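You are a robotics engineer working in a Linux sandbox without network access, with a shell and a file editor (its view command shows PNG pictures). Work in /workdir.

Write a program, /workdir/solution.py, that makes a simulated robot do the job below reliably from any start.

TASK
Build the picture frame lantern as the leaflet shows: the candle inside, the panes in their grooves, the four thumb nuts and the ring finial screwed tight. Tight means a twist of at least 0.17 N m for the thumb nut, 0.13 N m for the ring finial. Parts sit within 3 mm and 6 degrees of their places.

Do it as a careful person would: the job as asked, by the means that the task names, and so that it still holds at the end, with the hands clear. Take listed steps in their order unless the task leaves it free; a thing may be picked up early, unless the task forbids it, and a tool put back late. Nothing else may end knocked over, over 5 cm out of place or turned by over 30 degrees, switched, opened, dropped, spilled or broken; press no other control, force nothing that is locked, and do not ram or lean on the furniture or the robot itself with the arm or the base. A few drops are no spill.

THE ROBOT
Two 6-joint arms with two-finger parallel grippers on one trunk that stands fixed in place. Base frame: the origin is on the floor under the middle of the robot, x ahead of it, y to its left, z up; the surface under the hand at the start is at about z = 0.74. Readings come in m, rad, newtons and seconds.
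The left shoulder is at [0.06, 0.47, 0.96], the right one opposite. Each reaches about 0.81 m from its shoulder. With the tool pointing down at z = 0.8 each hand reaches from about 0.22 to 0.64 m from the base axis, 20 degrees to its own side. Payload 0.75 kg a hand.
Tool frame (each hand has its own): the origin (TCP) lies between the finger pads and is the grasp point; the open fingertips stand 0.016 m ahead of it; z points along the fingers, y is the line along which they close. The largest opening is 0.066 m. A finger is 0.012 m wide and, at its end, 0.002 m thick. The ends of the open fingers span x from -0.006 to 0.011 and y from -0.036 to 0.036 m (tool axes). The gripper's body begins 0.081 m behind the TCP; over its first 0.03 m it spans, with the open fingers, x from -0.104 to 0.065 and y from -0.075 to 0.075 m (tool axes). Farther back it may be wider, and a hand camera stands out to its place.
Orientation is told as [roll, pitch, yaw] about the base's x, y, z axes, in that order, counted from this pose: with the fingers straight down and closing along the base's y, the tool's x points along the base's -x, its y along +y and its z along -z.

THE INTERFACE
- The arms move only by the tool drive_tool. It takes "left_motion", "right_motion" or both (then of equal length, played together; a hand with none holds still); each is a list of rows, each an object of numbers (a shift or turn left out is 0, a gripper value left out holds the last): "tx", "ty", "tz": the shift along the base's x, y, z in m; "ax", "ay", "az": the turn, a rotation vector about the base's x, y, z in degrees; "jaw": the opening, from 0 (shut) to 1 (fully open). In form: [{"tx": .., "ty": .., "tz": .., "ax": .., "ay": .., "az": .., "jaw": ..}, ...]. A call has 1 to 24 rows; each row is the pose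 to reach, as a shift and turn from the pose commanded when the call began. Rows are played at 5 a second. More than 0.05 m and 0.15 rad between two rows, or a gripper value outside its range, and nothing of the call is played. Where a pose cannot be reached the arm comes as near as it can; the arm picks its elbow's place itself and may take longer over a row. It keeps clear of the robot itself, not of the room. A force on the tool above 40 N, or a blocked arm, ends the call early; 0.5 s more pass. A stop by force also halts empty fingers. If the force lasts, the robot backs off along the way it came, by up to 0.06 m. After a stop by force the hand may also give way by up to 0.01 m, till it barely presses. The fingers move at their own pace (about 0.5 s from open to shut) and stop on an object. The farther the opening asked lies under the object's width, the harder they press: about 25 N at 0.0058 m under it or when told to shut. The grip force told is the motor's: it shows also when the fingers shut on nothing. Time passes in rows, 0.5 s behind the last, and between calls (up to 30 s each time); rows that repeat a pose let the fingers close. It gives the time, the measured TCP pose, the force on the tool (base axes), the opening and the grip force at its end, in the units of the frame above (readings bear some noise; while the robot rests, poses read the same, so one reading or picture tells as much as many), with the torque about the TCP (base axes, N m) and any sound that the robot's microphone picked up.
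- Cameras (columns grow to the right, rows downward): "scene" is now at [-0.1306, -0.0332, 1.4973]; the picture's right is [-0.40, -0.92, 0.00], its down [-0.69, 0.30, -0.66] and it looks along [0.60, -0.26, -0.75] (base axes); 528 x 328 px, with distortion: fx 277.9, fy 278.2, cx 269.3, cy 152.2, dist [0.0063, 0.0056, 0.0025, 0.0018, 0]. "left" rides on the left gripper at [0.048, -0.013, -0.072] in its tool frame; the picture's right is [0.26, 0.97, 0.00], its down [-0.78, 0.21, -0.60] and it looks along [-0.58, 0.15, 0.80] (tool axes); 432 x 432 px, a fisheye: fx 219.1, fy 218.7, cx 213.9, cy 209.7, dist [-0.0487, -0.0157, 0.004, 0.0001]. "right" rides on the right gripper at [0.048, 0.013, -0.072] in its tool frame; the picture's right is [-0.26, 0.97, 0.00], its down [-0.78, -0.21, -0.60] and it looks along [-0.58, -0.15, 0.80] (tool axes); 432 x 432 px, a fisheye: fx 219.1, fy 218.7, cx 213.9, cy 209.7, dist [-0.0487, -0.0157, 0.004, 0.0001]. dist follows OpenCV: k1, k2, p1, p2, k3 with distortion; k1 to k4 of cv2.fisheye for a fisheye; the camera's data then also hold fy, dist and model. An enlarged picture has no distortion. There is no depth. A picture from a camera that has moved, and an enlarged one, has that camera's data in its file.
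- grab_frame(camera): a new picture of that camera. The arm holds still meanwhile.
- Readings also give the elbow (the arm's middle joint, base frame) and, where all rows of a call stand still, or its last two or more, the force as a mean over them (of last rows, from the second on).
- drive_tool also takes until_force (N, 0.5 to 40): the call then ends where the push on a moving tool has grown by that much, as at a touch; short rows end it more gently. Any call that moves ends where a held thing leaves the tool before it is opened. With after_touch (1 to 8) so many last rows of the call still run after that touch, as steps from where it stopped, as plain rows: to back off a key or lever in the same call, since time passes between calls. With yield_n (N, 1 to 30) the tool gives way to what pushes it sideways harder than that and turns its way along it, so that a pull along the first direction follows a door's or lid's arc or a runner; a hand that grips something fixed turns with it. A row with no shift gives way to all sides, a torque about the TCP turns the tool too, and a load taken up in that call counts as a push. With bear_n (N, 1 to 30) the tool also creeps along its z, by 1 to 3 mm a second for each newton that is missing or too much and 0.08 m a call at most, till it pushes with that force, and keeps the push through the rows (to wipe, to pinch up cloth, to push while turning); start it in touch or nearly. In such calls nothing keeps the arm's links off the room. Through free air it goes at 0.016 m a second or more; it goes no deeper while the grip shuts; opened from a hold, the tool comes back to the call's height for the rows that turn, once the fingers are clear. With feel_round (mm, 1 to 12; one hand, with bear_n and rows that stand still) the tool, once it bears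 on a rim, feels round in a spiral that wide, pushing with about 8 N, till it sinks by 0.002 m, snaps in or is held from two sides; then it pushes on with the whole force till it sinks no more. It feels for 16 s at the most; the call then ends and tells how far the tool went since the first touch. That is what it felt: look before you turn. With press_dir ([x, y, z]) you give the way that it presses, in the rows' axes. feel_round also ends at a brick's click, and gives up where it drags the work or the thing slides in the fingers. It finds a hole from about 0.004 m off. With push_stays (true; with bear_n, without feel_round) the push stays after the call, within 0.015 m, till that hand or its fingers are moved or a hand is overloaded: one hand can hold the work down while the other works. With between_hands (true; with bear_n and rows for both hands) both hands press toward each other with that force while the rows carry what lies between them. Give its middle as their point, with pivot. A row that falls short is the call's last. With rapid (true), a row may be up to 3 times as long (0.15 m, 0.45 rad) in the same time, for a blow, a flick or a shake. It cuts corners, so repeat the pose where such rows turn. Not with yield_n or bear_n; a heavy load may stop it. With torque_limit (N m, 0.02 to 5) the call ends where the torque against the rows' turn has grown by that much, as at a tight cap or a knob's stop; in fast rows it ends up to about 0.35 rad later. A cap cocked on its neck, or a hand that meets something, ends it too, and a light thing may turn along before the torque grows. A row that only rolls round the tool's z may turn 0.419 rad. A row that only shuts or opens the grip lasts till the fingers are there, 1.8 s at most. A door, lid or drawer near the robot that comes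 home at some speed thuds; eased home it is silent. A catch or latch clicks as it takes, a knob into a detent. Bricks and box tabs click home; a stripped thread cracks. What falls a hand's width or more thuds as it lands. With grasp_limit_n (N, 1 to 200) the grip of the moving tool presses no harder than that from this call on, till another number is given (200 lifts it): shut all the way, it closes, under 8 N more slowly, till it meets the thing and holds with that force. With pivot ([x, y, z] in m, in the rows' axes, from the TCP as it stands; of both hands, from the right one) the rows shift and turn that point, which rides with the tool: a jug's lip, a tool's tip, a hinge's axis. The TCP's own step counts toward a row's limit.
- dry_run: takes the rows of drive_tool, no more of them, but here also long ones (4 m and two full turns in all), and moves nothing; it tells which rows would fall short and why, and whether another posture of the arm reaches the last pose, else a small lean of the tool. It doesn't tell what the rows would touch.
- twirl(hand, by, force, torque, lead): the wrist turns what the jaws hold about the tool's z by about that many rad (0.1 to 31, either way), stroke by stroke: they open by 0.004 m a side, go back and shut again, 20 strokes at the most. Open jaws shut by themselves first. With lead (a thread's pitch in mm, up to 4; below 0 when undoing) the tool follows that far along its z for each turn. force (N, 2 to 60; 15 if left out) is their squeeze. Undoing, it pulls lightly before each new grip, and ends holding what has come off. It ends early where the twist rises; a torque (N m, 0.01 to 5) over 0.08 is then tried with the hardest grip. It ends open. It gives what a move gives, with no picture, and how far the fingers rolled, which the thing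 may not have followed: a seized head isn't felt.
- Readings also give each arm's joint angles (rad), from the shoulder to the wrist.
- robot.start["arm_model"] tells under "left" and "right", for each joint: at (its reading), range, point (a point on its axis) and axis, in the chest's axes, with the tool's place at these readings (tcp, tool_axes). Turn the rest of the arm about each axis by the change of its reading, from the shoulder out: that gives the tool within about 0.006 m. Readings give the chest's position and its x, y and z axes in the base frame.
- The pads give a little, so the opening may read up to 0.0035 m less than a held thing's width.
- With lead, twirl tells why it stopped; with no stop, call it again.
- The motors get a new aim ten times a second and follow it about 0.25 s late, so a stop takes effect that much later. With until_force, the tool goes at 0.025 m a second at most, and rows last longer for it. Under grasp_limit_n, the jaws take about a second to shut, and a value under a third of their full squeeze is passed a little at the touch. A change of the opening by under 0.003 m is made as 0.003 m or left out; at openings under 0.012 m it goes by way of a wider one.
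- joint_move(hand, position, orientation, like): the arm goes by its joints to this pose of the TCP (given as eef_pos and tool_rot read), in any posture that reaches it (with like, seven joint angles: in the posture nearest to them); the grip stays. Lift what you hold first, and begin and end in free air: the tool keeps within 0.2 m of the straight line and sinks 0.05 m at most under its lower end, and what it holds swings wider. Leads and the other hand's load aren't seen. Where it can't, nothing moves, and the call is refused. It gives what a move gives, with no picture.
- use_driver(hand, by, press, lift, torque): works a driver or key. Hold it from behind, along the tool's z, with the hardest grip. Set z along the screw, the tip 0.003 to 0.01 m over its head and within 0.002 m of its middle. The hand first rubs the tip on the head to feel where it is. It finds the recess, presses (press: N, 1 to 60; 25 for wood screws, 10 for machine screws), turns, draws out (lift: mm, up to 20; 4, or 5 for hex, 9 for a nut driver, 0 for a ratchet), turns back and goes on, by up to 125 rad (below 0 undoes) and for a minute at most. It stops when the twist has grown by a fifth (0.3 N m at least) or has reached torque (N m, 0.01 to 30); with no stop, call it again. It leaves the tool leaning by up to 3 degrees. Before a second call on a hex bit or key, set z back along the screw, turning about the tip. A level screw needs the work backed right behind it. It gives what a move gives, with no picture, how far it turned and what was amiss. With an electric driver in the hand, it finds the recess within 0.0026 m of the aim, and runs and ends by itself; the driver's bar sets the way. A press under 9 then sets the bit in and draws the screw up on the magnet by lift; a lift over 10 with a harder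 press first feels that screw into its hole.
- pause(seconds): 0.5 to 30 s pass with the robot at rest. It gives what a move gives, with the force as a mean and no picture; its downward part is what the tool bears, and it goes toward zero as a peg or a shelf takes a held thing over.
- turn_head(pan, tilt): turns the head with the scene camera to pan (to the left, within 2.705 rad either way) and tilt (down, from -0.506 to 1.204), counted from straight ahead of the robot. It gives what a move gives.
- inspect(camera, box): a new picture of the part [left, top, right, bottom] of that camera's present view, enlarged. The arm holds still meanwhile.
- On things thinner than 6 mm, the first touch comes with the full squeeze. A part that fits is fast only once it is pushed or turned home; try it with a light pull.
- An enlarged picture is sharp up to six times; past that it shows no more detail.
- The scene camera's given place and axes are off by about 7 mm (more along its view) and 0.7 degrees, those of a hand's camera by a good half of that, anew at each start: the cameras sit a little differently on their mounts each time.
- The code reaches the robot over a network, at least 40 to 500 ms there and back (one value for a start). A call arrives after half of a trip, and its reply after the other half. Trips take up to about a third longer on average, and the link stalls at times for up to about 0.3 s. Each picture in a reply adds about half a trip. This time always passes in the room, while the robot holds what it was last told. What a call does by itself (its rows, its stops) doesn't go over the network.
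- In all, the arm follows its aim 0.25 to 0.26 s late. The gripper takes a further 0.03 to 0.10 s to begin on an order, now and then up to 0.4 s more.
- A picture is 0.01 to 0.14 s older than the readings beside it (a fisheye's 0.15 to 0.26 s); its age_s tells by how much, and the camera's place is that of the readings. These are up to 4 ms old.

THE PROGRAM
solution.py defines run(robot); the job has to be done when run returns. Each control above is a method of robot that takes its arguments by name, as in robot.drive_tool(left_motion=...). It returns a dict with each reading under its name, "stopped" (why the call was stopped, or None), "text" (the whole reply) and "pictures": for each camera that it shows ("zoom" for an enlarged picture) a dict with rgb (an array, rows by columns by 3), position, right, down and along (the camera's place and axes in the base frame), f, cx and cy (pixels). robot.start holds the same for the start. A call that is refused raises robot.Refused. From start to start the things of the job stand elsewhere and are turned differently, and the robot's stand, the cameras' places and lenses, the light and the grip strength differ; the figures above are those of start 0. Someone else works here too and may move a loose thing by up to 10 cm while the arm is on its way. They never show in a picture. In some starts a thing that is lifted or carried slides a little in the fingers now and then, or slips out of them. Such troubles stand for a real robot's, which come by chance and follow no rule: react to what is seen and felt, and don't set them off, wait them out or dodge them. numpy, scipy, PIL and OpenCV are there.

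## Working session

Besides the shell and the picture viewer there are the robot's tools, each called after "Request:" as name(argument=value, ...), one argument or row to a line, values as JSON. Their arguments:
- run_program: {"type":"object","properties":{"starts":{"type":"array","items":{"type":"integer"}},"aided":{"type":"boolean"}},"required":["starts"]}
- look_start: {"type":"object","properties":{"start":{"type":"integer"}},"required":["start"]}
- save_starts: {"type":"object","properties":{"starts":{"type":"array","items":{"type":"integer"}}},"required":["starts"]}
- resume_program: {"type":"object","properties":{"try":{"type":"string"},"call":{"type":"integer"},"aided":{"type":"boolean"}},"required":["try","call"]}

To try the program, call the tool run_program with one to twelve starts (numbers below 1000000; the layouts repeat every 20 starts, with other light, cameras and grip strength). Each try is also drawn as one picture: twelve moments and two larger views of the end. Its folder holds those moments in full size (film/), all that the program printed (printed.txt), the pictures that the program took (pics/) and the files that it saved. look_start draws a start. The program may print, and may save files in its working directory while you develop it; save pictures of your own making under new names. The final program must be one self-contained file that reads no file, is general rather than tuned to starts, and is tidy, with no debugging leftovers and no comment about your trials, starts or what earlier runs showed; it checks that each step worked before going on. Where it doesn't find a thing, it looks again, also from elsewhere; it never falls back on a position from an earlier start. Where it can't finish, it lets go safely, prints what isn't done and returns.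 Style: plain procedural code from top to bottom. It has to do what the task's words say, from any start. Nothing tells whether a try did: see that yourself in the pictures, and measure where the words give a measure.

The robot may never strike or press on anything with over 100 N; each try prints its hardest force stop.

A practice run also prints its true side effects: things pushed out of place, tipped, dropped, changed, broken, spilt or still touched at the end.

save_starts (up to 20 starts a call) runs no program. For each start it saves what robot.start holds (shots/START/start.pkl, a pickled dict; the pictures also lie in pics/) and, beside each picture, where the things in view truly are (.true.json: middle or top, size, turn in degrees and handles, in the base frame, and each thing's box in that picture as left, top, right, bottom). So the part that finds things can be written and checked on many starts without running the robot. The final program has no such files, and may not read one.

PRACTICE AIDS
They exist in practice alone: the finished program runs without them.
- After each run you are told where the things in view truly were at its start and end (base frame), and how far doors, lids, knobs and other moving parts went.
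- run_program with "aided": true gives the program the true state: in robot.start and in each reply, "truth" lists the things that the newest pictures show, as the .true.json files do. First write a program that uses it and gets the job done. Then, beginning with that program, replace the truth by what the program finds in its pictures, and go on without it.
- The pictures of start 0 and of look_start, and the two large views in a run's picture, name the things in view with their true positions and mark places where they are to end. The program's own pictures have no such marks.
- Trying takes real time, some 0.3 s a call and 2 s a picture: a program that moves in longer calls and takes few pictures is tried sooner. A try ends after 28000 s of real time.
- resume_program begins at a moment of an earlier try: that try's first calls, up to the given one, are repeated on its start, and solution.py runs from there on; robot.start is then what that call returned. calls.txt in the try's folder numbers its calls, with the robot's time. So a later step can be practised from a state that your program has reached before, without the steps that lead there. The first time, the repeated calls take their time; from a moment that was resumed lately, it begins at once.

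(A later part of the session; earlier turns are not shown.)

```bash
cd /workdir; cat src/60_hand.py
```

```text
# ---------------------------------------------------------------- moving a hand

HOVER = 3.5 * MM  # the gap at which a part is lined up over its place
DROP = 10 * MM  # the length of a short descent
BERTH = 0.07
LIGHT_GRIP, HARDEST_GRIP = 6, 200
RUN_UP = np.array([5, 8, 8, -10, 8, 10]) * 1e-3


def way_up(arm, tool, spacing=0.015):
    """The tool poses from tool up to where the hand and what it holds pass over everything."""
    low = apply(tool, 0.016 * Z)[2]
    if arm.held is not None:
        low = min(low, lowest(arm.held.kind.form, tool @ inverse(arm.grip)))
    return column(arm, tool, clear_height(arm.held) - low, spacing)


def joint_path(arm, poses, joints):
    path = []
    for pose in poses:
        joints = solve_joints(arm, pose, joints)
        if joints is None:
            raise Trouble("a pose is out of reach")
        path.append(joints)
    return path


def rise(arm):
    poses = way_up(arm, tool_pose(arm))
    if poses[-1][2, 3] - poses[0][2, 3] > 4 * MM:
        move(arm, joint_path(arm, poses[1:], arm.joints))


def travel(arm, goal, jaw=None):
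    """Goes up, over everything, and down to goal."""
    rise(arm)
    joints = reach(arm, goal)
    if joints is None:
        raise Trouble("a pose is out of reach")
    move(arm, joint_path(arm, way_up(arm, goal), joints)[::-1], jaw)


def safe_height(arm, tool):
    """How low the tool can safely carry its part at the place and in the turn of a pose."""
    height, ceiling = S.grid[2, 3], way_up(arm, shift(z=S.grid[2, 3] - tool[2, 3]) @ tool)[-1][2, 3]
    for _ in range(3):
        pose = drawn_in(arm, shift(z=height - tool[2, 3]) @ tool)
        shapes = hand_shapes(pose, arm.opening, 0.012) + [(arm.held.kind.bulk, pose @ inverse(arm.grip), 0.012)]
        room = min(clearance(apply(place, skin(form)), form, margin).min() for form, place, margin in shapes)
        height = min(height + max(0.016 - room, 0), ceiling)
    return height


def carry(arm, goal):
    """Takes the held part to goal, no higher than need be and round the lantern's open top, in case it falls."""
    start, end, centre = tool_pose(arm), reach(arm, goal), the(BASE).pose[:2, 3]
    if end is None:
        raise Trouble("a pose is out of reach")
    line = np.linspace(start[:2, 3], goal[:2, 3], 200) - centre
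    line = centre + unit(line) * np.maximum(norm(line), min(BERTH, *norm(line[[0, -1]])))[:, None]
    length = np.r_[0, np.cumsum(norm(np.diff(line, axis=0)))]
    count = int(max(length[-1] / 0.015, abs(end - arm.joints).max() / 0.12)) + 2
    stations = np.array([tool_pose(arm, joints) for joints in np.linspace(arm.joints, end, count)])
    for axis in (0, 1):
        stations[:, axis, 3] = np.interp(np.linspace(0, length[-1], count), length, line[:, axis])
    chart(known(arm.held))
    heights = np.array([safe_height(arm, tool) for tool in stations])
    heights[[0, -1]] = np.maximum(heights[[0, -1]], [start[2, 3], goal[2, 3]])
    apart = abs(np.subtract.outer(*[np.linspace(0, length[-1], count)] * 2))
    heights = (heights - 2.5 * (apart - 0.016).clip(0)).max(1)
    stations[:, 2, 3] = np.minimum(np.maximum.accumulate(heights), np.maximum.accumulate(heights[::-1])[::-1])
    poses = (column(arm, start, stations[0, 2, 3] - start[2, 3])[1:] + [drawn_in(arm, tool) for tool in stations[1:-1]]
             + column(arm, goal, stations[-1, 2, 3] - goal[2, 3])[::-1])
    note("carry", arm.held.kind.name, np.array([lowest(arm.held.kind.form, pose @ inverse(arm.grip)) - S.grid[2, 3] for pose in stations[::2]]) * 1000)
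    move(arm, joint_path(arm, poses, arm.joints))
    check_hold(arm)


def withdraw(arm):
    rise(arm)
    park(arm)


def swoop(arm, goal, height):
    """Comes down on goal from a height above it, and gives the side from which each joint arrived.

    Small steps make the joints stick and jump. A brisk descent, with a run-up also for the joints that
    it hardly turns, lands in the same place each time.
    """
    poses = column(arm, goal, height, 5.5 * MM, SLANT * (arm.held is None))
    path = np.array(joint_path(arm, poses[::-1], arm.joints))
    total = path[-1] - path[0]
    ways = np.where(abs(total) < 0.25 * abs(RUN_UP) * height / DROP, np.sign(RUN_UP), np.sign(total))
    run_up = ways * np.maximum(abs(RUN_UP) - ways * total * min(DROP / height, 1), 0)
    path[:2] -= np.outer([1, 0.5], run_up)
    back = path[0] - arm.joints
    top = np.where(abs(back) < 1e-3, arm.aim, aim_for(arm, path[0], np.sign(back)))
    count = int(max(norm(gap(tool_pose(arm, top), tool_pose(arm, arm.aim)) / [0.015, 0.015, 0.015, 0.1, 0.1, 0.1]), 1))
    aims = [*np.linspace(arm.aim, top, count + 1)[1:], top, *(aim_for(arm, joints, ways) for joints in path)]
    for first in range(0, len(aims), 23):
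        if not drive(arm, aims[first:first + 23] + aims[first:first + 23][-1:]):
            raise Trouble(f"the {arm.name} arm was stopped on its way")
    return ways


def settle(arm, goal, tip, within, level, height=DROP):
    """Comes down on goal until a point in the tool's frame lands there, within so much sideways and level in height."""
    for attempt in range(4):
        learn_sag(arm, swoop(arm, goal, DROP if attempt else height))
        miss, ease = gap(goal @ shift(*tip), tool_pose(arm) @ shift(*tip)), 1 + attempt / 4
        note("settle", attempt, miss * 1000, arm.sag * 1000)
        if norm(miss[:2]) < within * ease and abs(miss[2]) < level * ease and norm(miss[3:]) < 0.02 * ease:
            return


def set_jaw(arm, opening, **options):
    drive(arm, [arm.aim] * 3, opening, **options)


def unload(arm):
    """Lets the arm stop pushing on what it touches."""
    drive(arm, [aim_for(arm, arm.joints)])


# ---------------------------------------------------------------- measuring parts

def sights(arm, parts, scene=True):
    """Close pictures of parts, from the arm's camera and the scene camera, with what hides them."""
    points = np.concatenate([apply(part.pose, part.kind.form.corners) for part in parts])
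    points = np.r_[points + 5 * MM, points - 5 * MM]
    views = [(close_up(arm, points), in_the_way(parts, arm))]
    return views + [(close_up(None, points), in_the_way(parts))] if scene else views


def refit(part, views, doubt, about=None):
    doubt = doubt * [1, 1, 1, 1, 1, 1 if part.kind.period else 1e-3]
    fit = fit_shape(views, part.kind.form, part.pose, doubt, about)
    note("fit", part.kind.name, fit.shares, gap(fit.pose, part.pose) * 1000)
    shot(part.kind.name, views, part.kind.form, fit.pose)
    return fit


def check_hold(arm):
    """Makes sure that the hand still holds its part."""
    if not -4.5 * MM < arm.opening - arm.width < 2.5 * MM or arm.opening < 0.7 * MM:
        lose_hold(arm)


def fit_in_hand(views, form, pose, pads):
    """Fits a held shape, which may have slid down between the pads and swung about them."""
    fit = fit_shape(views, form, pose, np.r_[0.4 * MM, 0.2 * MM, 0.3 * MM, np.array([0.4, 0.8, 0.4]) * DEG], pads)
    doubt, down = np.r_[2.5 * MM, 0.4 * MM, 3.3 * MM, np.array([1, 4, 1]) * DEG], unit(pads[2, :3] * [-1, 0, -1])
    slides = [pads @ shift(*down * slide * MM) @ spin(swing * DEG, Y) @ inverse(pads)
              for slide in np.arange(0, min(25, 1500 * form.radius), 8) for swing in (0, -10, 10)]
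    slid = max((fit_shape(views, form, slide @ pose, doubt, pads) for slide in slides),
               key=lambda slid: slid.share * min(slid.count / max(fit.count, 30), 1))
    return slid if slid.share * min(slid.count / max(fit.count, 30), 1) > fit.share + 0.04 and fit.count else fit


def measure_grip(arm):
    """Measures how the part sits in the hand."""
    check_hold(arm)
    look(arm)
    part, tool = arm.held, tool_pose(arm)
    for _ in range(3):
        before = part.pose = tool @ inverse(arm.grip)
        views = sights(arm, [part])
        fit = fit_in_hand(views, part.kind.form, before, tool @ shift(z=BITE))
        note("in hand", part.kind.name, fit.shares, fit.count, gap(fit.pose, before) * 1000)
        shot(part.kind.name, views, part.kind.form, fit.pose)
        if fit.count > 30 and fit.share < 0.25:
            raise Trouble(f"the {part.kind.name} sits askew in the hand")
        part.pose, arm.grip = fit.pose, inverse(fit.pose) @ tool
        if norm(gap(fit.pose, before)[:3]) < 4 * MM:
            return


# ---------------------------------------------------------------- taking and putting

def is_level(part):
    return tilt(part.pose) < 2.5 * DEG


def locate(arm, part):
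    """Measures a loose part from close by. From afar, a part that stands higher looks like one that stands farther."""
    views, fits, guess, level = sights(arm, [part]), [], part.pose, is_level(part)
    sight = part.pose[:3, 3] - S.scene.pose[:3, 3]
    doubt = spread(2.5, 1.0 if len(part.heights) > 1 else 0.3, 0.6, 3) if level else spread(1.5, 1.5, 1.5, 1.5)
    doubt[3] = 2.5 * DEG if part.kind is PANE else doubt[3]
    for height in part.heights if level else [guess[2, 3]]:
        part.pose = shift(*sight * (height - guess[2, 3]) / sight[2]) @ guess
        fits.append(refit(part, views, doubt, part.pose))
    fit = max(fits, key=lambda fit: fit.shares[0])
    if fit.shares[0] < 0.25 or fit.shares.max() < 0.35:
        part.lost = True
        raise Trouble(f"the {part.kind.name} is not where it was")
    part.pose = upright(fit.pose) if level else fit.pose


def swing_up(arm, lying):
    """Lifts the edge of a scooped pane about its far edge, until the pane is in line with the fingers."""
    tool, part = tool_pose(arm), arm.held
    pads, swing = apply(tool, BITE * Z), gap(part.pose, lying)[3:]
    corners = apply(lying, part.kind.bulk.corners)
    hinge = corners[np.argsort(norm(corners - pads))[-4:]].mean(0)
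    poses = [shift(*(turn(swing * share) - np.eye(3)) @ (pads - hinge)) @ tool for share in (0.25, 0.5, 0.75, 1)]
    move(arm, joint_path(arm, poses, arm.joints), pace=0.4)
    set_jaw(arm, 0, grasp_limit_n=HARDEST_GRIP)


def pick(part, way):
    arm, form, pads = way.arm, part.kind.form, BITE * Z
    part.pose = upright(way.source) if is_level(part) else way.source
    above = max(highest(form, part.pose) - apply(part.pose @ way.tool, pads)[2], 0) + 0.02
    travel(arm, column(arm, part.pose @ way.tool, above, slanting=SLANT)[-1], way.opening)
    view = look(arm)
    if view.seen is not None:
        learn_from(arm, view.seen)
    locate(arm, part)
    goal, standing, level = part.pose @ way.tool, part.pose, is_level(part)
    top = column(arm, goal, above, slanting=SLANT)[-1]
    if norm(gap(top @ shift(*pads), tool_pose(arm) @ shift(*pads))[:3]) > 3 * MM:
        move(arm, straight(arm, top))
    settle(arm, goal, pads, MM, np.clip(0.12 * (apply(goal, pads)[2] - lowest(form, standing)), 0.9 * MM, 2 * MM), above)
    set_jaw(arm, 0, grasp_limit_n=LIGHT_GRIP if way.swings else HARDEST_GRIP)
    arm.held, arm.grip, arm.width, arm.release = part, way.grip, way.place.width, way.release
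    part.pose = tool_pose(arm) @ inverse(arm.grip)
    note("closed", part.kind.name, arm.opening * 1000, arm.squeeze)
    if way.swings:
        swing_up(arm, standing)
    check_hold(arm)
    if level:
        look(arm)
        part.pose = standing
        part.pose = refit(part, sights(arm, [part], False), spread(1, 0.15, 0.6, 2)).pose
        arm.grip = inverse(part.pose) @ tool_pose(arm)
        note("grip", gap(inverse(arm.grip), inverse(way.grip)) * 1000)


def height_over(arm, target):
    return (tool_pose(arm) @ inverse(arm.grip))[2, 3] - target[2, 3]


def wiggle(arm, radius):
    """Circles a little while the held part leans lightly on a rim, so that it finds its way in."""
    pose, angles = shift(z=-5 * MM) @ tool_pose(arm), np.arange(20) * np.pi / 4
    poses = [spin(angle)[:3, 0] * radius * (0.5 + 0.033 * angle) for angle in angles] + [np.zeros(3)] * 2
    aims = [solve_joints(arm, shift(*aside) @ pose, arm.joints) for aside in poses]
    drive(arm, [aim_for(arm, joints) for joints in [arm.joints, *aims] if joints is not None])
    note("wiggle", radius * 1000, arm.force)


def lower(arm, target):
    """Lowers the held part into its place and presses on it; tells whether the hand got there."""
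    wiggled = False
    while height_over(arm, target) > 1.2 * MM:
        height = height_over(arm, target)
        goal = max(height - 0.035, 0.01) if height > 0.018 else -3 * MM
        follow(arm, straight(arm, shift(z=goal) @ target @ arm.grip), pace=0.4)
        note("lower", goal * 1000, gap(tool_pose(arm) @ inverse(arm.grip), target) * 1000, arm.force)
        check_hold(arm)
        if height_over(arm, target) > (goal + 6 * MM if goal > 0 else 1.2 * MM):
            if wiggled:
                return height_over(arm, target) < 3 * MM
            wiggle(arm, 4 * MM)
            wiggled = True
    return True


def let_go(arm):
    unload(arm)
    arm.held = None
    set_jaw(arm, max(arm.release, arm.opening))
```

```bash
cd /workdir; cat src/70_job.py src/80_run.py
```

```text
# ---------------------------------------------------------------- the lantern

def place(part_kind, x, y, z, entry, within, yaw=0, on=BASE, twist=0):
    """A part's place on the base or the roof. It starts to enter at the height entry, and has to be lined up within."""
    return SimpleNamespace(kind=part_kind, on=on, pose=shift(x * MM, y * MM, z * MM) @ spin(yaw * DEG), part=None,
                           support=None, entry=(entry - z) * MM, within=within * MM, twist=twist)


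LEAFLET = [
    place(CUP, 0, 0, 12, 18, 0.5),
    place(RING, 0, 0, 18, 38, 0.9),
    place(CANDLE, 0, 0, 16, 38, 0.8),
    *[place(POST, x, y, 12, 145, 0.8) for x, y in RODS[[2, 1, 3, 0]]],
    *[place(PANE, x, y, 18, 128, 0.4, 90 if x else 0) for x, y in ((50, 0), (0, 50), (0, -50), (-50, 0))],
    place(CROWN, 0, 0, 128, 145, 0.6),
    *[place(NUT, x, y, 136, 145, 0.5, twist=0.17) for x, y in RODS[[2, 1, 3, 0]]],
    place(ROOF, 0, 0, 129, 136, 0.5),
    place(HOOD, 0, 0, 49, 70, 0.7, on=ROOF),
    place(FINIAL, 0, 0, 61, 70, 0.5, on=ROOF, twist=0.13),
]


def the(part_kind):
    return next(part for part in S.parts if part.kind is part_kind)


def built():
    return [part for part in S.parts if part.built]


def carry_along(parts, pose):
    """Notes that the first of the parts is at pose, and the others have gone with it."""
    change = pose @ inverse(parts[0].pose)
    for part in parts:
        part.pose = change @ part.pose


def measure_seat(arm, support):
    """Measures anew where the lantern stands, or the roof on it, or a holder."""
    moved = built() if support.kind is BASE else [support] + [part for part in built() if part.kind is HOOD]
    parts = [part for part in moved if part.kind in (support.kind, POST, CROWN)]
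    views, form, before = sights(arm, parts), joined(parts), support.pose
    doubt = spread(1.5, 0.5, 0.3, 1.5) if support.kind is ROOF else spread(1.5, 0.05, 0.02, 1.5)
    fit = fit_shape(views, form, before, doubt)
    if fit.share < 0.5:
        fit = max(fit, fit_shape(views, form, before, doubt * [4, 4, 1, 1, 1, 3]), key=lambda fit: fit.share)
    note("seat", fit.shares, gap(fit.pose, before) * 1000)
    shot("seat", views, form, fit.pose)
    if fit.share < 0.35:
        raise Trouble(f"the {support.kind.name} is not where it was")
    carry_along(moved, fit.pose)


def shortfall(arm):
    """The shift of the lantern that brings its farthest rod into easy reach."""
    wrists = apply(the(BASE).pose, np.insert(RODS * MM, 2, 0.375, 1)) - apply(stand(arm), arm.pivots[1])
    wrist = wrists[norm(wrists).argmax()]
    return -unit(wrist * [1, 1, 0]) * max(norm(wrist[:2]) - np.sqrt(0.581 ** 2 - wrist[2] ** 2), 0)


def rod_hold(goal):
    """The arm and the grip on a leading rod's top with which the lantern can be drawn to goal."""
    base, ways = the(BASE), []
    for arm, at, yaw, lean in product(S.arms, RODS * MM, np.arange(0, 360, 45) * DEG, np.array([0, 20, 35]) * DEG):
        grip = shift(*at, 143 * MM) @ spin(yaw) @ spin(lean, Y) @ shift(z=BITE) @ FINGERS_DOWN
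        leading = unit(base.pose[:3, :2] @ at) @ unit(goal[:3, 3] - base.pose[:3, 3])
        ways.append((strain(arm, np.array([base.pose, goal]) @ grip, 0.02).max() - 15 * leading, arm, grip))
    cost, arm, grip = min(ways, key=lambda way: way[0])
    if cost == np.inf:
        raise Trouble("the base is out of reach")
    return arm, grip


def draw_lantern_near():
    """Draws the lantern over the mat, if the building arm could not reach all its nuts."""
    base, needed = the(BASE), shortfall(S.builder)
    if norm(needed) < 8 * MM or the(CROWN).built:
        return
    chart(known(*built()))
    goals = np.array([moved(base.pose, turn(angle * DEG * Z) @ needed / np.cos(angle * DEG)) for angle in (0, 25, -25, 45, -45)])
    goals = goals[~collides([(BASE.form, moved(goals, 6 * MM * Z), 5 * MM)])]
    if not len(goals):
        return
    goal = goals[0]
    arm, grip = rod_hold(goal)
    travel(arm, shift(z=0.02) @ base.pose @ grip, 0.03)
    look(arm)
    measure_seat(arm, base)
    settle(arm, base.pose @ grip, BITE * Z, 1.2 * MM, 1.2 * MM, 0.02)
    set_jaw(arm, 0, grasp_limit_n=HARDEST_GRIP)
    grip = inverse(base.pose) @ tool_pose(arm)
    note("slide", arm.name, needed * 1000, grip[:3, 3] * 1000, arm.opening * 1000)
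    follow(arm, straight(arm, shift(z=7 * MM) @ base.pose @ grip), pace=0.3)
    follow(arm, straight(arm, shift(z=7 * MM) @ goal @ grip), pace=0.25)
    note("slid", gap(tool_pose(arm), goal @ grip) * 1000, arm.force, arm.opening * 1000)
    follow(arm, straight(arm, shift(z=(goal @ grip)[2, 3] - tool_pose(arm)[2, 3]) @ tool_pose(arm)), pace=0.3)
    unload(arm)
    arrived = upright(tool_pose(arm) @ inverse(grip))
    carry_along(built(), shift(z=base.pose[2, 3] - arrived[2, 3]) @ arrived)
    set_jaw(arm, 0.03)
    rise(arm)
    measure_seat(arm, base)
    if arm is not S.builder:
        park(arm)


# ---------------------------------------------------------------- putting a part in

def enter(arm, step, target, rehearse):
    """Lines the held part up and dips it into the mouth of its place; tells whether it went in."""
    if rehearse:
        foot = inverse(arm.grip) @ inverse(target) @ shift(*apply(target, arm.held.kind.form.middle)[:2], lowest(arm.held.kind.form, target))
        settle(arm, shift(z=step.entry + HOVER) @ target @ arm.grip, foot[:3, 3], 2 * step.within, 2 * MM)
    goal = step.entry - 4.5 * MM if step.twist else step.entry - 6 * MM if step.entry > 0.01 else -2 * MM
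    swoop(arm, shift(z=goal) @ target @ arm.grip, step.entry + HOVER + DROP - goal)
    note("dip", gap(tool_pose(arm) @ inverse(arm.grip), shift(z=step.entry) @ target) * 1000, arm.force)
    return height_over(arm, target) < step.entry - (1.5 * MM if step.twist else 3 * MM)


def insert(arm, step, target):
    """Brings the held part into its place, or onto the start of its thread; gives that place as last measured."""
    part, chance, offset = arm.held, np.random.default_rng(0), inverse(step.support.pose) @ target
    carry(arm, column(arm, target @ arm.grip, step.entry + 0.025)[-1])
    for attempt in range(6):
        measure_grip(arm)
        measure_seat(arm, step.support)
        target = step.support.pose @ offset
        aside = shift(*chance.normal(size=2) * min(attempt, 2) * 0.35 * MM)
        if enter(arm, step, aside @ target, True) or enter(arm, step, inverse(aside) @ target, False):
            if step.twist:
                return target
            if lower(arm, target):
                measure_grip(arm)
                note("PLACED", part.kind.name, gap(part.pose, target) * 1000)
                if height_over(arm, target) < 3 * MM:
                    return target
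        clear = column(arm, tool_pose(arm), step.entry + 8 * MM - height_over(arm, target))
        move(arm, joint_path(arm, clear[1:], arm.joints), pace=0.6)
    raise Trouble(f"the {part.kind.name} does not go in")


# ---------------------------------------------------------------- screwing

ROLL = np.eye(6)[5]
WOUND, UNWOUND = 2.9, -2.6  # how far the wrist is rolled either way


def roll(arm, angle, rate=0.4, **options):
    """Rolls the wrist by angle, at rate a row; tells whether it got all the way."""
    count = int(np.ceil(abs(angle) / rate))
    done = drive(arm, [arm.aim + ROLL * angle * (number + 1) / count for number in range(count)], **options)
    note("roll", round(angle, 2), done, arm.joints[5], arm.torque, arm.force, arm.opening * 1000, arm.squeeze)
    return done


def loosen_hand(arm, target):
    """Opens the hand round the screwed part, rolls the wrist back and measures the part; gives its height."""
    part, period, arm.held = arm.held, arm.held.kind.period, None
    drive(arm, [np.r_[arm.anchor[:5], arm.joints[5]]] * 3, 2 * part.kind.form.half[0] + 0.014)
    back = (arm.joints[5] - UNWOUND) // period * period if period else arm.joints[5] - UNWOUND
    if back > 0.1:
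        roll(arm, -back)
        arm.drags.append(-arm.torque[2])
    part.pose = upright(part.pose)
    views = sights(arm, [part], False)
    fit = refit(part, views, spread(1.5, 1.5, 0.3, 12))
    fit = fit if fit.share > 0.45 else refit(part, views, spread(4, 2, 0.3, 25))
    if fit.share < 0.3:
        raise Trouble(f"the {part.kind.name} is off its thread")
    part.pose = upright(fit.pose)
    note("HEIGHT", gap(part.pose, target) * 1000)
    return part.pose[2, 3] - target[2, 3]


def take_anew(arm, part, target, squeeze, press=0.0):
    """Grips the screwed part again. The hand leans toward its place, so that the lantern does not wander."""
    yaw = heading(tool_pose(arm) @ FINGERS_DOWN)
    yaw += wrap(heading(part.pose) - yaw, part.kind.period) if part.kind.period else 0
    goal = shift(*apply(part.pose, part.kind.holds[0].pose[:3, 3])) @ spin(yaw) @ shift(z=BITE + MM) @ FINGERS_DOWN
    miss = gap(goal, tool_pose(arm))
    if norm(miss[:2]) > 1.2 * MM or abs(miss[2]) > 2 * MM or norm(miss[3:5]) > 0.05:
        settle(arm, goal, BITE * Z, 1.0 * MM, 2 * MM)
    homeward = np.clip(gap(target, part.pose)[:2] / 2, -MM, MM)
    arm.anchor = aim_for(arm, joint_path(arm, [shift(*homeward, -MM - press) @ goal], arm.joints)[0])
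    drive(arm, [arm.anchor] * 3, 0, grasp_limit_n=squeeze)
    arm.held, arm.grip, arm.width = part, inverse(part.pose) @ tool_pose(arm), part.kind.holds[0].width
    arm.release = arm.width + SPARE


def twist_reached(twists):
    """The twist that was surely reached: a single reading has to be a good deal higher than two."""
    second, first = sorted(twists)[-2:]
    return max(second, 0.77 * first)


def tighten(arm, wanted, twists):
    """Turns on in small steps, noting each twist, until it is well over wanted or the fingers slip."""
    drag, slipped, narrowest = np.median(arm.drags), 0, arm.opening - 0.6 * MM
    most_slip = 0.45 if arm.held.kind is FINIAL else 1.0
    while (arm.joints[5] < WOUND - 0.2 and twist_reached(twists) < 1.35 * wanted
           and slipped < most_slip and arm.opening > narrowest):
        tight = max(twists) > 0.09
        angle = 0.08 if tight and slipped < 0.5 or twists[-1] > 0.09 else min(most_slip / 2, WOUND - arm.joints[5])
        slipped += angle if tight else 0
        roll(arm, angle, most_slip / 8)
        twists.append(arm.torque[2] - drag)
    note("TWIST", drag, np.sort(twists)[-5:], slipped)


def screw(arm, step, target):
    """Runs the held part down its thread with a light grip, then tightens it."""
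    part, heights, twists = arm.held, [step.entry] * 3, [0, 0]
    arm.anchor = aim_for(arm, joint_path(arm, [shift(z=-3 * MM) @ tool_pose(arm)], arm.joints)[0])
    drive(arm, [arm.anchor] * 3, 0, grasp_limit_n=LIGHT_GRIP)
    if leaning(tool_pose(arm)) < 3 * DEG and height_over(arm, target) > 3 * MM:
        roll(arm, WOUND - arm.joints[5], torque_limit=0.2)
    for _ in range(30):
        heights.append(loosen_hand(arm, target))
        if heights[-1] > 1.8 * MM:
            twists = [0, 0]
        if twist_reached(twists) > 1.15 * step.twist:
            return
        stalled = heights[-1] > heights[-3] - 0.3 * MM
        if heights[-1] > 2.5 * MM and heights[-1] > heights[-4] - 0.4 * MM:
            raise Trouble(f"the {part.kind.name} does not run down its thread")
        if min(heights[-2:]) < 1.5 * MM or max(twists) > 0.09 or stalled and heights[-1] < 2.5 * MM:
            take_anew(arm, part, target, HARDEST_GRIP)
            tighten(arm, step.twist, twists)
        else:
            take_anew(arm, part, target, LIGHT_GRIP, 2 * MM * stalled)
            roll(arm, WOUND - arm.joints[5], torque_limit=0.2)
    raise Trouble(f"the {part.kind.name} does not get tight")


# ---------------------------------------------------------------- fetching a part

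def leave(arm, target, holder):
    """Leaves the held part on the mat or in a holder."""
    part = arm.held
    if holder is None:
        carry(arm, shift(z=0.02) @ target @ arm.grip)
        measure_grip(arm)
        swoop(arm, shift(z=-2 * MM) @ target @ arm.grip, 0.022)
        lower(arm, target)
        target = shift(z=target[2, 3] - part.pose[2, 3]) @ part.pose
    else:
        step = place(PANE, 0, 0, 0, 20, 0.4)
        step.support = holder
        target = insert(arm, step, target)
    let_go(arm)
    form = part.kind.form
    part.pose = target
    if tilt(target) < 45 * DEG:
        part.pose = resting(form, np.r_[apply(target, form.middle)[:2], S.grid[2, 3]], spin(heading(target)))
    part.heights = [part.pose[2, 3]]
    withdraw(arm)


def next_move(part, step):
    """The move that takes a part into its place, or else to a rest on its way there; or None."""
    chart(known(part))
    straight_up = step.entry + 0.012 if norm(gap(part.pose, step.support.pose @ step.pose)[:2]) < 0.01 else 0.03
    takes, stops = [], []
    for askew, hops in product((False, True), range(4)):
        takes = takes if hops else takings(part, part.pose, askew, straight_up)
        if hops and takes and not stops:
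            for arm in S.arms:
                withdraw(arm)
            S.overview = panorama()
            stops = lay_bys(part)
        way = route(part, step, takes, stops, hops)
        if way is not None:
            return way
    return None


def fetch(part, step):
    """Gets a part into the building hand, by way of other places if need be; gives the pose that it is to have."""
    for _ in range(6):
        way = next_move(part, step)
        if way is None:
            break
        note("RELAY" if way.rest else "PLAN", part.kind.name, way.arm.name, way.cost, "askew" * way.swings, way.place.pose[:3, 3] * 1000, way.target[:3, 3], "yaw", heading(way.source @ way.tool @ FINGERS_DOWN) / DEG, heading(way.target @ way.grip @ FINGERS_DOWN) / DEG, "lean", leaning(way.source @ way.tool) / DEG, leaning(way.target @ way.grip) / DEG, "tilt", tilt(way.source) / DEG, tilt(way.target) / DEG, "open", way.opening * 1000)
        pick(part, way)
        if way.rest is None:
            return way.target
        leave(way.arm, way.target, way.rest.holder)
    raise Trouble(f"the {part.kind.name} cannot be reached")


# ---------------------------------------------------------------- the job

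def is_seated(part, step):
    """Whether a part is in its place or, if it is screwed, on its thread."""
    miss = inverse(step.support.pose @ step.pose) @ part.pose
    askew = abs(wrap(heading(miss), step.kind.period)) if step.kind in (POST, PANE, CROWN, ROOF) else 0
    highest_seat = step.entry - MM if step.twist else 1.8 * MM
    return norm(miss[:2, 3]) < 2.2 * MM and -2 * MM < miss[2, 3] < highest_seat and max(tilt(miss), askew) < 4 * DEG


def install(step):
    """Does a step of the leaflet, from whatever state it is in."""
    arm, step.support = S.builder, the(step.on)
    draw_lantern_near()
    if step.part is None:
        step.part = min((part for part in S.parts if part.kind is step.kind and not part.built),
                        key=lambda part: norm(part.pose[:3, 3] - the(BASE).pose[:3, 3]) + part.lost)
    part, target = step.part, step.support.pose @ step.pose
    if part.lost:
        raise Trouble(f"the {part.kind.name} is not in sight")
    if not is_seated(part, step):
        target = fetch(part, step)
        if step.twist:
            target = target @ spin(reach(arm, target @ arm.grip)[5] - UNWOUND)
        checkpoint("fetched")
        target = insert(arm, step, target)
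        if not step.twist:
            let_go(arm)
            part.pose = target
            fit = refit(part, sights(arm, [part]), spread(0.7, 1.5, 0.7, 2))
            note("SEATED", part.kind.name, fit.share, gap(fit.pose, target) * 1000)
            if fit.share < 0.25 or not is_seated(SimpleNamespace(pose=fit.pose), step):
                raise Trouble(f"the {part.kind.name} is not seated")
    elif step.twist:
        travel(arm, part.pose @ shift(z=0.06) @ spin(-heading(part.pose)) @ FINGERS_DOWN, 2 * part.kind.form.half[0] + 0.014)
        look(arm)
        take_anew(arm, part, target, LIGHT_GRIP)
    if step.twist:
        checkpoint("screw")
        screw(arm, step, target)
        rise(arm)
        measure_seat(arm, step.support)
        part.pose = step.support.pose @ step.pose @ spin(heading(inverse(step.pose) @ inverse(step.support.pose) @ part.pose))
        take_over(arm)
    part.built = True
    rise(arm)


def set_up(robot):
    S.robot, S.misprint, S.parts, S.hunts = robot, np.zeros((2, 200)), [], 0
    S.arms = [make_arm(name, robot.start) for name in ("left", "right")]
    for arm in S.arms:
        take_over(arm)
        park(arm)
    survey(find_mat())
    for arm in S.arms:
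        calibrate_arm(arm)
        park(arm)
    S.builder = min(S.arms, key=lambda arm: norm(arm.pivots[1] - the(BASE).pose[:3, 3]))


def free_hand(arm, step):
    """Empties a hand and takes it out of the way."""
    take_over(arm)
    if arm.held is None or is_seated(arm.held, step):
        let_go(arm)
        return withdraw(arm)
    part, S.overview = arm.held, panorama()
    chart(known(part))
    holding = SimpleNamespace(grip=arm.grip, release=arm.release)
    for rest in sorted(sum(lay_bys(part), []), key=lambda rest: tilt(rest.pose) > DEG):
        costs, targets = access(arm, part, moved(rest.puts, 3 * MM * Z), [holding], rest.entry)
        if costs[0] < np.inf:
            return leave(arm, moved(targets[0], -3 * MM * Z), rest.holder)
    raise Trouble(f"there is no room for the {part.kind.name}")


def recover(step):
    """Frees the hands and finds out where everything is."""
    for arm in S.arms:
        free_hand(arm, step)
    if step.part is not None:
        step.part.lost = True
    S.overview = panorama()
    check_places(S.overview)
    for part in [part for part in S.parts if part.lost]:
        hunt(part, step.support.pose @ step.pose)


def run(robot):
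    done = 0
    try:
        set_up(robot)
        for step in LEAFLET:
            for attempt in range(7):
                try:
                    if attempt:
                        recover(step)
                    install(step)
                    break
                except (Trouble, robot.Refused) as trouble:
                    print("Trying again:", trouble)
                    note("TROUBLE", trouble)
            else:
                raise Trouble(f"the {step.kind.name} could not be put in its place")
            done += 1
            checkpoint(f"step{done}")
        print("The lantern is built.")
    except (Trouble, robot.Refused) as trouble:
        print(f"Stopped, as {trouble}. Not done:", ", ".join(step.kind.name for step in LEAFLET[done:]))
    for arm in S.arms:
        try:
            free_hand(arm, LEAFLET[min(done, len(LEAFLET) - 1)])
        except (Trouble, robot.Refused) as trouble:
            print(f"The {arm.name} hand is not clear:", trouble)
```

```bash
cd /workdir; cat src/30_arm.py src/75_hunt.py
```

```text
# ---------------------------------------------------------------- arms

JOINTS = [0, 1, 3, 4, 5, 6]
OPEN = 0.066
LINK, HAND = 0.303, 0.2  # the length of the upper arm and of the forearm, and from the wrist to the TCP
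CRANK = 0.195  # how far the upper arm leans at the shoulder's zero
FINGERS_DOWN = frame(np.diag([-1.0, 1.0, -1.0]))
SLACK = np.array([5.5, 11.5, 7.0, 2.5, 1.5, 5.0]) * 1e-3  # how far friction lets each joint trail its aim
SOFTNESS = np.array([0, 38, 30, 95, 30, 0]) * 1e-3  # how far the hand's weight bends each joint, for each m of lever
ENCODER_NOISE = 0.5e-3
CALIBRATION_DOUBT = np.r_[[0.04] * 6, [4 * MM] * 3, [0.008] * 3, [0.02] * 3, [0.01] * 3]


def make_arm(name, start):
    model, chest = start["arm_model"][name], np.array(start["chest position"])
    left, _, right = np.linalg.svd(np.array(model["tool_axes"]).T)
    arm = SimpleNamespace(
        name=name, at=np.array(model["at"])[JOINTS], limits=np.array(model["range"])[JOINTS],
        pivots=np.array(model["point"])[JOINTS] + chest, axes=unit(np.array(model["axis"])[JOINTS]),
        end=frame(left @ right, np.array(model["tcp"]) + chest),
        calibration=np.zeros(18), sightings=[], correction=np.zeros(6), sag=np.zeros(6),
        drags=[0.05], held=None, grip=None, width=0, release=0, lens=make_view(start["pictures"][name]))
    read_arm(arm, start)
    arm.aim = arm.joints.copy()
    arm.mount = inverse(forward(arm, arm.joints)[0]) @ arm.lens.told
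    return arm


def read_arm(arm, reply):
    told = frame(Rotation.from_euler("xyz", reply[arm.name + "_tool_rot"]).as_matrix(), reply[arm.name + "_eef_pos"])
    arm.joints = np.array(reply[arm.name + "_joint angles"])[JOINTS]
    pose, slope = forward(arm, arm.joints)
    scale = np.array([5, 5, 5, 1, 1, 1.0])
    slope, miss = slope * scale[:, None], gap(told @ FINGERS_DOWN, pose) * scale
    arm.joints += np.linalg.solve(slope.T @ slope + np.eye(6), slope.T @ miss)
    arm.opening, arm.squeeze = reply[arm.name + "_grip_width"], reply[arm.name + "_finger_force"]
    arm.force, arm.torque = np.array(reply[arm.name + "_ft_force"]), np.array(reply[arm.name + "_moment"])


def forward(arm, joints):
    """The tool's pose at these joint angles, and its slope with respect to them."""
    rotations = turn(arm.axes * (joints - arm.at)[:, None])
    pose, pivots, axes = np.eye(4), [], []
    for rotation, pivot, axis in zip(rotations, arm.pivots, arm.axes):
        pivots.append(apply(pose, pivot))
        axes.append(pose[:3, :3] @ axis)
        pose = pose @ frame(rotation, pivot - rotation @ pivot)
    pose = pose @ arm.end
    return pose, np.c_[np.cross(axes, pose[:3, 3] - pivots), axes].T


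def stand(arm):
    return nudge(np.eye(4), arm.calibration[12:])


def zeros(arm):
    return arm.calibration[:6] + arm.correction


def tool_pose(arm, joints=None):
    """Where the tool truly is."""
    return stand(arm) @ forward(arm, (arm.joints if joints is None else joints) + zeros(arm))[0]


def camera_mount(arm):
    return nudge(arm.mount, arm.calibration[6:12])


def solve_joints(arm, goal, joints):
    """The joint readings at which the tool is truly at goal, or None."""
    goal, joints = inverse(stand(arm)) @ goal, joints + zeros(arm)
    for _ in range(40):
        pose, slope = forward(arm, joints)
        miss = gap(goal, pose)
        if norm(miss) < 1e-6:
            joints = joints - zeros(arm)
            inside = (joints > arm.limits[:, 0] + 0.05) & (joints < arm.limits[:, 1] - 0.05)
            return joints if inside.all() and joints[2] > 0.3 else None
        step = np.linalg.solve(slope.T @ slope + 1e-6 * np.eye(6), slope.T @ miss)
        joints = joints + step * min(1, 0.4 / abs(step).max())
    return None


def camera_slopes(arm, joints):
    """The camera's pose and its slopes with respect to the joints and to the calibration."""
    tool, by_joints = forward(arm, joints + arm.calibration[:6])
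    camera = stand(arm) @ tool @ camera_mount(arm)
    by_joints[:3] += np.cross(by_joints[3:].T, apply(tool, camera_mount(arm)[:3, 3]) - tool[:3, 3]).T
    by_stand = np.eye(6)
    by_stand[:3, 3:] = np.cross(np.eye(3), camera[:3, 3]).T
    return camera, by_joints, np.c_[by_joints, np.kron(np.eye(2), tool[:3, :3]), by_stand]


def calibrate(arm):
    """Fits the joints' zeros, the camera's mount and the arm's stand to all camera poses seen so far."""
    for _ in range(3):
        total = np.diag(CALIBRATION_DOUBT ** -2)
        pull = -total @ arm.calibration
        for joints, seen in arm.sightings:
            camera, by_joints, slope = camera_slopes(arm, joints)
            weight = np.linalg.inv(np.linalg.inv(seen.certainty) + by_joints @ by_joints.T * ENCODER_NOISE ** 2)
            miss = gap(seen.pose, camera)
            weight /= 1 + miss @ weight @ miss / 30
            total += slope.T @ weight @ slope
            pull += slope.T @ weight @ miss
        arm.calibration += np.linalg.solve(total, pull)


def command(name, **arguments):
    reply = getattr(S.robot, name)(**arguments)
    for arm in S.arms:
        if arm.name + "_eef_pos" in reply:
            read_arm(arm, reply)
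            if arm.held is not None:
                arm.held.pose = tool_pose(arm) @ inverse(arm.grip)
    return reply


def play(arm, aims, jaw, **options):
    """Plays joint aims as the rows of one call; tells whether all of them were played."""
    start = forward(arm, arm.aim)[0]
    rows = []
    for aim in aims:
        step = gap(forward(arm, aim)[0], start)
        rows.append(dict(zip(("tx", "ty", "tz", "ax", "ay", "az"), map(float, np.r_[step[:3], step[3:] / DEG]))))
        if jaw is not None:
            rows[-1]["jaw"] = float(np.clip(jaw / OPEN, 0, 1))
    reply = command("drive_tool", **{arm.name + "_motion": rows}, **options)
    done = not reply["stopped"] and "out of reach" not in reply["text"]
    arm.aim = aims[-1].copy() if done else arm.joints.copy()
    if arm.held is not None and "left the tool" in (reply["stopped"] or ""):
        lose_hold(arm)
    return done


def lose_hold(arm):
    part, arm.held = arm.held, None
    part.lost = True
    raise Trouble(f"the {part.kind.name} is not in the hand")


def drive(arm, aims, jaw=None, **options):
    """Plays joint aims, with rows between those that lie far apart; tells whether all of them were played."""
    rows = [arm.aim]
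    for aim in aims:
        step, change = gap(forward(arm, aim)[0], forward(arm, rows[-1])[0]), abs(aim - rows[-1])
        angle = change[5] / 0.41 if change[:5].max() < 1e-9 else max(norm(step[3:]), change.max() / 3) / 0.14
        rows += list(np.linspace(rows[-1], aim, int(max(norm(step[:3]) / 0.045, angle)) + 2)[1:])
    return all(play(arm, rows[first:first + 24], jaw, **options) for first in range(1, len(rows), 24))


def take_over(arm):
    """Rows count from the commanded pose. A move to a stated pose, the present one, makes that known."""
    pose, arm.aim = forward(arm, arm.joints)[0], arm.joints.copy()
    orientation = Rotation.from_matrix((pose @ FINGERS_DOWN)[:3, :3]).as_euler("xyz")
    command("joint_move", hand=arm.name, position=pose[:3, 3].tolist(), orientation=orientation.tolist(),
            like=np.insert(arm.joints, 2, 0).tolist())


def postures(arm, tools):
    """Rough joint angles, with the elbow up, for many tool poses, and how far the wrist is from the shoulder."""
    tools, side = inverse(stand(arm)) @ tools, arm.axes[0, 2]
    wrists = tools[:, :3, 3] - HAND * tools[:, :3, 2] - arm.pivots[1]
    stretch, bearing = norm(wrists), np.arctan2(wrists[:, 1], wrists[:, 0])
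    slope, bend = np.arccos(wrists[:, 2] / stretch), np.arccos((stretch / (2 * LINK)).clip(0, 1))
    cos, sin = np.cos(bearing)[:, None], np.sin(bearing)[:, None]
    ahead, across, up = cos * tools[:, 0] + sin * tools[:, 1], cos * tools[:, 1] - sin * tools[:, 0], tools[:, 2]
    cos, sin = np.cos(slope + bend)[:, None], np.sin(slope + bend)[:, None]
    below, along = cos * ahead - sin * up, sin * ahead + cos * up
    joints = np.c_[side * bearing, slope - bend - CRANK, 2 * bend + CRANK, side * np.arctan2(across[:, 2], below[:, 2]),
                   np.arccos(along[:, 2].clip(-1, 1)), side * np.arctan2(along[:, 1], -along[:, 0])]
    return joints - zeros(arm), stretch


def reach(arm, goal):
    """The joint readings for a tool pose in the arm's usual posture, or None."""
    return solve_joints(arm, goal, postures(arm, goal[None])[0][0])


def straight(arm, goal):
    """The joint path on which the tool goes straight to goal."""
    path = [arm.joints]
    start = tool_pose(arm, path[0])
    step = gap(goal, start)
    count = int(max(norm(step[:3]) / 0.01, norm(step[3:]) / 0.1)) + 1
    for number in range(1, count + 1):
        path.append(solve_joints(arm, nudge(start, step * number / count), path[-1]))
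        if path[-1] is None:
            raise Trouble("a pose is out of reach")
    return path[1:]


def aim_for(arm, joints, ways=0):
    """The aim that brings the joints to these angles against gravity, and against friction if they come these ways."""
    pose, slope = forward(arm, joints)
    levers = slope[2] + np.cross(slope[3:].T, -0.1 * pose[:3, 2])[:, 2]
    return joints + arm.sag + SOFTNESS * levers + SLACK * ways


def follow(arm, path, jaw=None, pace=1.0, **options):
    """Moves along a joint path, easing out. Each joint is led by what its friction holds it back."""
    corners = np.array([arm.joints, *path])
    fine = np.concatenate([np.linspace(a, b, int(abs(b - a).max() / 0.05) + 1, endpoint=False)
                           for a, b in zip(corners, corners[1:])] + [corners[-1:]])
    poses = [forward(arm, joints)[0] for joints in fine]
    steps = np.array([gap(b, a) for a, b in zip(poses, poses[1:])])
    time = np.r_[0, np.cumsum(np.maximum(norm(steps[:, :3]) / 0.03 / pace, norm(steps[:, 3:]) / 0.1) + 1e-9)]
    ticks = time[-1] * (1 - np.linspace(1, 0, int(1.4 * time[-1]) + 3) ** 1.4)
    rows = np.array([np.interp(ticks, time, column) for column in fine.T]).T
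    aims, lead, ways = [], arm.aim - corners[0], np.zeros(6)
    for before, joints in zip(rows, rows[1:]):
        ways = np.where(abs(joints - before) > 2e-4, np.sign(joints - before), ways)
        aims.append(np.where(ways == 0, joints + lead, aim_for(arm, joints, ways)))
    return drive(arm, aims + aims[-1:] * 2, jaw, **options)


def learn_sag(arm, ways):
    """Learns where the joints rest about their aim, after a free move in these directions."""
    surprise = abs(ways) * (arm.aim - aim_for(arm, arm.joints, ways))
    arm.sag += surprise - np.clip(0.4 * surprise, -4e-3, 4e-3)
    _sag(arm, ways)


def move(arm, path, jaw=None, pace=1.0):
    """Follows a path through free air."""
    before = ([arm.joints] + list(path))[-2]
    if not follow(arm, path, jaw, pace):
        raise Trouble(f"the {arm.name} arm was stopped on its way")
    learn_sag(arm, np.sign(path[-1] - before) * (abs(path[-1] - before) > 0.004))


# ---------------------------------------------------------------- finding a part that has fallen or was moved

CELL = 3 * MM


def viewpoints(centre):
    """Takes the hands to poses from which they see a place from several sides, and yields the arm at each."""
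    count = 0
    for arm in sorted(S.arms, key=lambda arm: norm(arm.pivots[1] - centre)):
        mount = camera_mount(arm)
        ray = FINGERS_DOWN[:3, :3] @ mount[:3, :3] @ rays(arm.lens, np.reshape(GRID_BOX, (2, 2)).mean(0))
        bearing = np.arctan2(*(arm.pivots[1] - centre)[1::-1])
        for side, slope in ((0, 30), (75, 30), (-75, 30), (150, 18), (-150, 18), (0, 0), (40, 42), (-40, 42)):
            sight = -apply(spin(bearing + side * DEG) @ spin(slope * DEG, Y), Z)
            rotation = frame(turn(unit(np.cross(ray, sight)) * np.arccos(ray @ sight))) @ FINGERS_DOWN
            tool = shift(*centre - 0.33 * sight - apply(rotation, mount[:3, 3])) @ rotation
            tool = shift(z=max(clear_height(None) + 0.03 - tool[2, 3], 0)) @ tool
            if count < 4 and strain(arm, tool[None], 0)[0] < np.inf:
                move(arm, [reach(arm, tool)], OPEN)
                count += 1
                yield arm
        park(arm)
        if count > 2:
            return


def check_places(view):
    """Measures the lantern and the racks anew. A loose part that is no longer in its place counts as lost."""
    for parts in [built()] + [[part] for part in known() if not part.built and part.kind is not PEG]:
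        form, others = joined(parts) if parts[0].built else parts[0].kind.racked, in_the_way(parts)
        fit = fit_shape([(view, others)], form, parts[0].pose, spread(3, 0.3, 0.3, 3))
        note("check", parts[0].kind.name, fit.share, gap(fit.pose, parts[0].pose) * 1000)
        if parts[0].built and fit.share < 0.3:
            fit = search(view, BASE, [np.eye(4)], known(*parts)) or fit
        if fit.share > 0.3 and (parts[0].built or parts[0].kind not in KINDS):
            carry_along(parts, upright(fit.pose))
        elif 0 < fit.share < 0.25 and parts[0].kind in KINDS[1:]:
            parts[0].lost = True


def find_news(view, fingers):
    """Notes the edges in a picture that nothing known explains, and for each pixel the odds of an unknown thing."""
    mat = shape(block(S.mat / MM, (S.mat - MAT * Z) / MM))
    maps = edge_maps(view)
    old, taken = np.zeros(maps.shape, bool), ~silhouette(view, mat, np.eye(4))
    for form, pose in [(part.kind.form, part.pose) for part in known()] + [(mat, np.eye(4))]:
        seen, points, _ = visible_edges(view, form, pose, [])
        tangents, length = form.edges[seen, 3:6] @ pose[:3, :3].T, min(form.radius / 14, 0.03)
        for along in np.linspace(-length, length, int(length / MM) + 2):
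            old[edge_spots(view, points + along * tangents, tangents)] = True
        taken |= form is not mat and silhouette(view, form, pose)
    blind = view.rgb[..., 2] == 0
    for form, pose, _ in fingers:
        blind |= silhouette(view, form, pose)
    blind = ndimage.maximum_filter(blind, 11)
    view.news = maps * ~ndimage.maximum_filter(old, (3, 5, 5), mode="wrap") * ~blind
    blue = ndimage.binary_closing(is_blue(view.plain), border_value=1)
    strange = ndimage.binary_opening(~blue & ~ndimage.maximum_filter(taken, 5) & ~blind)
    odds = np.maximum(strange, view.news.max(0)) - ndimage.minimum_filter(blue, 5) * 1.5
    view.odds = np.pad(ndimage.gaussian_filter(ndimage.maximum_filter(odds, 3), 1)[1:-1, 1:-1], 1)


def evidence(views, centre):
    """The odds of an unknown thing in each cell round a place, and the cells."""
    low = np.maximum(centre - 0.17, S.mat.min(0) - [0.02, 0.06, 0.012])
    high = np.minimum(centre + [0.17, 0.17, 0.24], S.mat.max(0) + [0.06, 0.06, 0.25])
    cells = np.stack(np.meshgrid(*map(np.arange, low, high, [CELL] * 3), indexing="ij"), -1)
    odds = np.mean([view.odds[nearest_pixels(view, cells)] for view, _ in views], 0)
    odds[cells[..., 2] < ground(cells) - CELL] = -1
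    for part in known():
        near = norm(cells - apply(part.pose, part.kind.form.middle)) < part.kind.form.radius
        odds[near] -= inside(cells[near], part.kind.form, part.pose, -MM)
    return np.pad(odds[1:-1, 1:-1, 1:-1], 1, constant_values=-1), cells


def scatter(form, odds, cells, chance, count):
    """Random poses that put a point of a shape in a likely cell. Half of them stand or lie level."""
    weights = (odds - 0.5 * odds.max()).clip(0).ravel() ** 2
    angles = chance.uniform(0, 2 * np.pi, (count, 3))
    angles[:, 1] = np.arccos(chance.uniform(-1, 1, count))
    angles[::2, 1:] = chance.integers(0, 4, (count // 2, 2)) * np.pi / 2
    poses = np.tile(np.eye(4), (count, 1, 1))
    poses[:, :3, :3] = Rotation.from_euler("ZYZ", angles).as_matrix()
    spots = cells.reshape(-1, 3)[chance.choice(odds.size, count, p=weights / weights.sum())]
    poses[:, :3, 3] = spots - placed(chance.choice(form.edges[:, :3], (count, 1)), poses)[:, 0]
    return poses


def climb(form, poses, score, chance, sizes, counts):
    """Improves unlike poses by random steps of shrinking size, while fewer and fewer go on; gives the best first."""
    for size, count in zip(np.geomspace(*sizes, 8), np.geomspace(*counts, 8).astype(int)):
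        poses = poses[np.argsort(-score(poses, size))]
        extents = (placed(form.corners[::len(form.corners) // 40 | 1], poses) @ CUBE.T).max(1)
        unlike = np.unique(extents // (2 * size + 3 * MM), axis=0, return_index=True)[1]
        poses = poses[np.sort(unlike)[:count]]
        for _ in range(4):
            trials = np.repeat(poses[:, None], int(np.sqrt(counts[0] / count) * 3), 1)
            steps = chance.normal(size=(*trials.shape[:2], 6)) * size * np.repeat([0.6, 0.8 / form.radius], 3)
            steps[:, 0] = 0
            trials[..., :3, 3] += trials[..., :3, :3] @ form.middle + steps[..., :3]
            turned = turn(steps[..., 3:].reshape(-1, 3)).reshape(len(poses), -1, 3, 3)
            trials[..., :3, :3] = turned @ poses[:, None, :3, :3]
            trials[..., :3, 3] -= trials[..., :3, :3] @ form.middle
            scores = score(trials.reshape(-1, 4, 4), size).reshape(len(poses), -1)
            poses = trials[np.arange(len(poses)), scores.argmax(1)]
    return poses[np.argsort(-score(poses, sizes[1]))]


def find_anywhere(views, form, centre, guesses):
    """The best fit of a shape, near one of the guesses or in any other pose, to what is new in pictures of a place."""
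    chance, (odds, cells) = np.random.default_rng(S.hunts), evidence(views, centre)
    edges = chance.permutation(form.edges)[:64]
    soft = ndimage.gaussian_filter(ndimage.maximum_filter(odds, 2), 0.7)
    blurred = {blur: [ndimage.gaussian_filter(ndimage.maximum_filter(view.news, (1, blur, blur)),
                                              (0.5, blur / 2, blur / 2), mode="wrap") for view, _ in views]
               for blur in (1, 3)}

    def filling(poses, size, count=32):
        index = ((placed(edges[:count, :3], poses) - cells[0, 0, 0]) / CELL + 0.5).astype(int)
        return (soft if size > CELL else odds).ravel()[np.ravel_multi_index(index.T, odds.shape, "clip")].mean(0)

    def matching(poses, size):
        points, tangents, total = placed(edges[:, :3], poses), edges[:, 3:6] @ poses[:, :3, :3].transpose(0, 2, 1), 0
        for (view, _), maps in zip(views, blurred[3 if size > 1.2 * MM else 1]):
            sideways = edges[:, 6:] * unit(np.cross(tangents, points - view.pose[:3, 3]))
            total += maps[edge_spots(view, points + sideways, tangents)].mean(1) / len(views)
        return total + 0.3 * filling(poses, 0)

    poses = np.concatenate([poses[np.argsort(-filling(poses, 1, 16))[:1000]]
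                            for poses in (scatter(form, odds, cells, chance, 100000) for _ in range(6))])
    if form.radius > 0.04:
        poses = climb(form, poses, filling, chance, (7 * MM, 2 * MM), (4000, 600))
    poses = climb(form, poses, matching, chance, (3 * MM, 0.5 * MM), (600, 24))
    others = [(part.kind.form, part.pose, 0.5 * MM) for part in known()]
    views = [(view, others + fingers) for view, fingers in views]
    fits = [fit_shape(views, form, pose, spread(1.5, 1.5, 2, 2)) for pose in [*poses, *guesses]]
    for fit in fits:
        fit.novelty = matching(fit.pose[None], 0)[0]
        fit.merit = fit.share * min(fit.count / 150, 1) * np.sqrt(np.clip(fit.novelty / 0.5, 0, 1.5))
    return max(fits, key=lambda fit: fit.merit)


def confirm(part):
    """Measures a found part in close pictures from several sides, and tells its ends apart."""
    form, views = part.kind.form, []
    for arm in viewpoints(apply(part.pose, form.middle)):
        look(arm)
        views += sights(arm, [part], False)
    views.append((close_up(None, apply(part.pose, form.corners)), in_the_way([part])))
    fits = [fit_shape(views, form, pose, spread(1.5, 1.5, 2, 2)) for pose in (part.pose, flipped(form, part.pose))]
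    fit = max(fits, key=lambda fit: (fit.share - 0.3) * fit.count + 15 * fit.pose[2, 2])
    note("CONFIRM", part.kind.name, [((one.share - 0.3) * one.count, one.pose[2, 2]) for one in fits], fit.shares, (apply(fit.pose, form.middle) - [0, 0, S.grid[2, 3]]) * 1000, fit.pose[:3, 2])
    shot("confirm", views, form, fit.pose)
    part.pose = flipped(form, fit.pose) if part.kind.reversible and fit.pose[2, 2] < 0 else fit.pose
    if is_level(part) and abs(part.pose[2, 3] - S.grid[2, 3]) < MM:
        part.pose = shift(z=S.grid[2, 3] - part.pose[2, 3]) @ upright(part.pose)
    part.heights = [part.pose[2, 3]]
    part.lost = fit.share < (0.3 if part.kind is RING else 0.42)


def hunt(part, seat):
    """Looks for a lost part where it was last and in its seat, then all over the mat."""
    last = apply(part.pose, part.kind.form.middle)
    places = np.linspace(S.mat[np.argsort(S.mat[:, 1])[:2]].mean(0), S.mat[np.argsort(S.mat[:, 1])[2:]].mean(0), 9)[1::2]
    guesses = [seat] + [holder.pose for holder in known() if holder.kind is HOLDER and part.kind is PANE]
    for centre in [last, *places[np.argsort(norm(places - last))]]:
        centre, S.hunts = np.r_[centre[:2], S.grid[2, 3] + 0.03], S.hunts + 1
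        views = [(S.overview, [])] + [(look(arm), hand_shapes(tool_pose(arm), arm.opening, 2 * MM)[:2])
                                      for arm in viewpoints(centre)]
        for view, fingers in views:
            find_news(view, fingers)
        fit = find_anywhere(views, part.kind.form, centre, guesses)
        note("HUNT", part.kind.name, centre * 1000, fit.share, fit.novelty, fit.merit, fit.pose[:3, 3] * 1000, fit.pose[:3, 2])
        keep_views(views, part)
        if fit.merit > 0.33:
            part.pose = fit.pose
            confirm(part)
            if not part.lost:
                return
```

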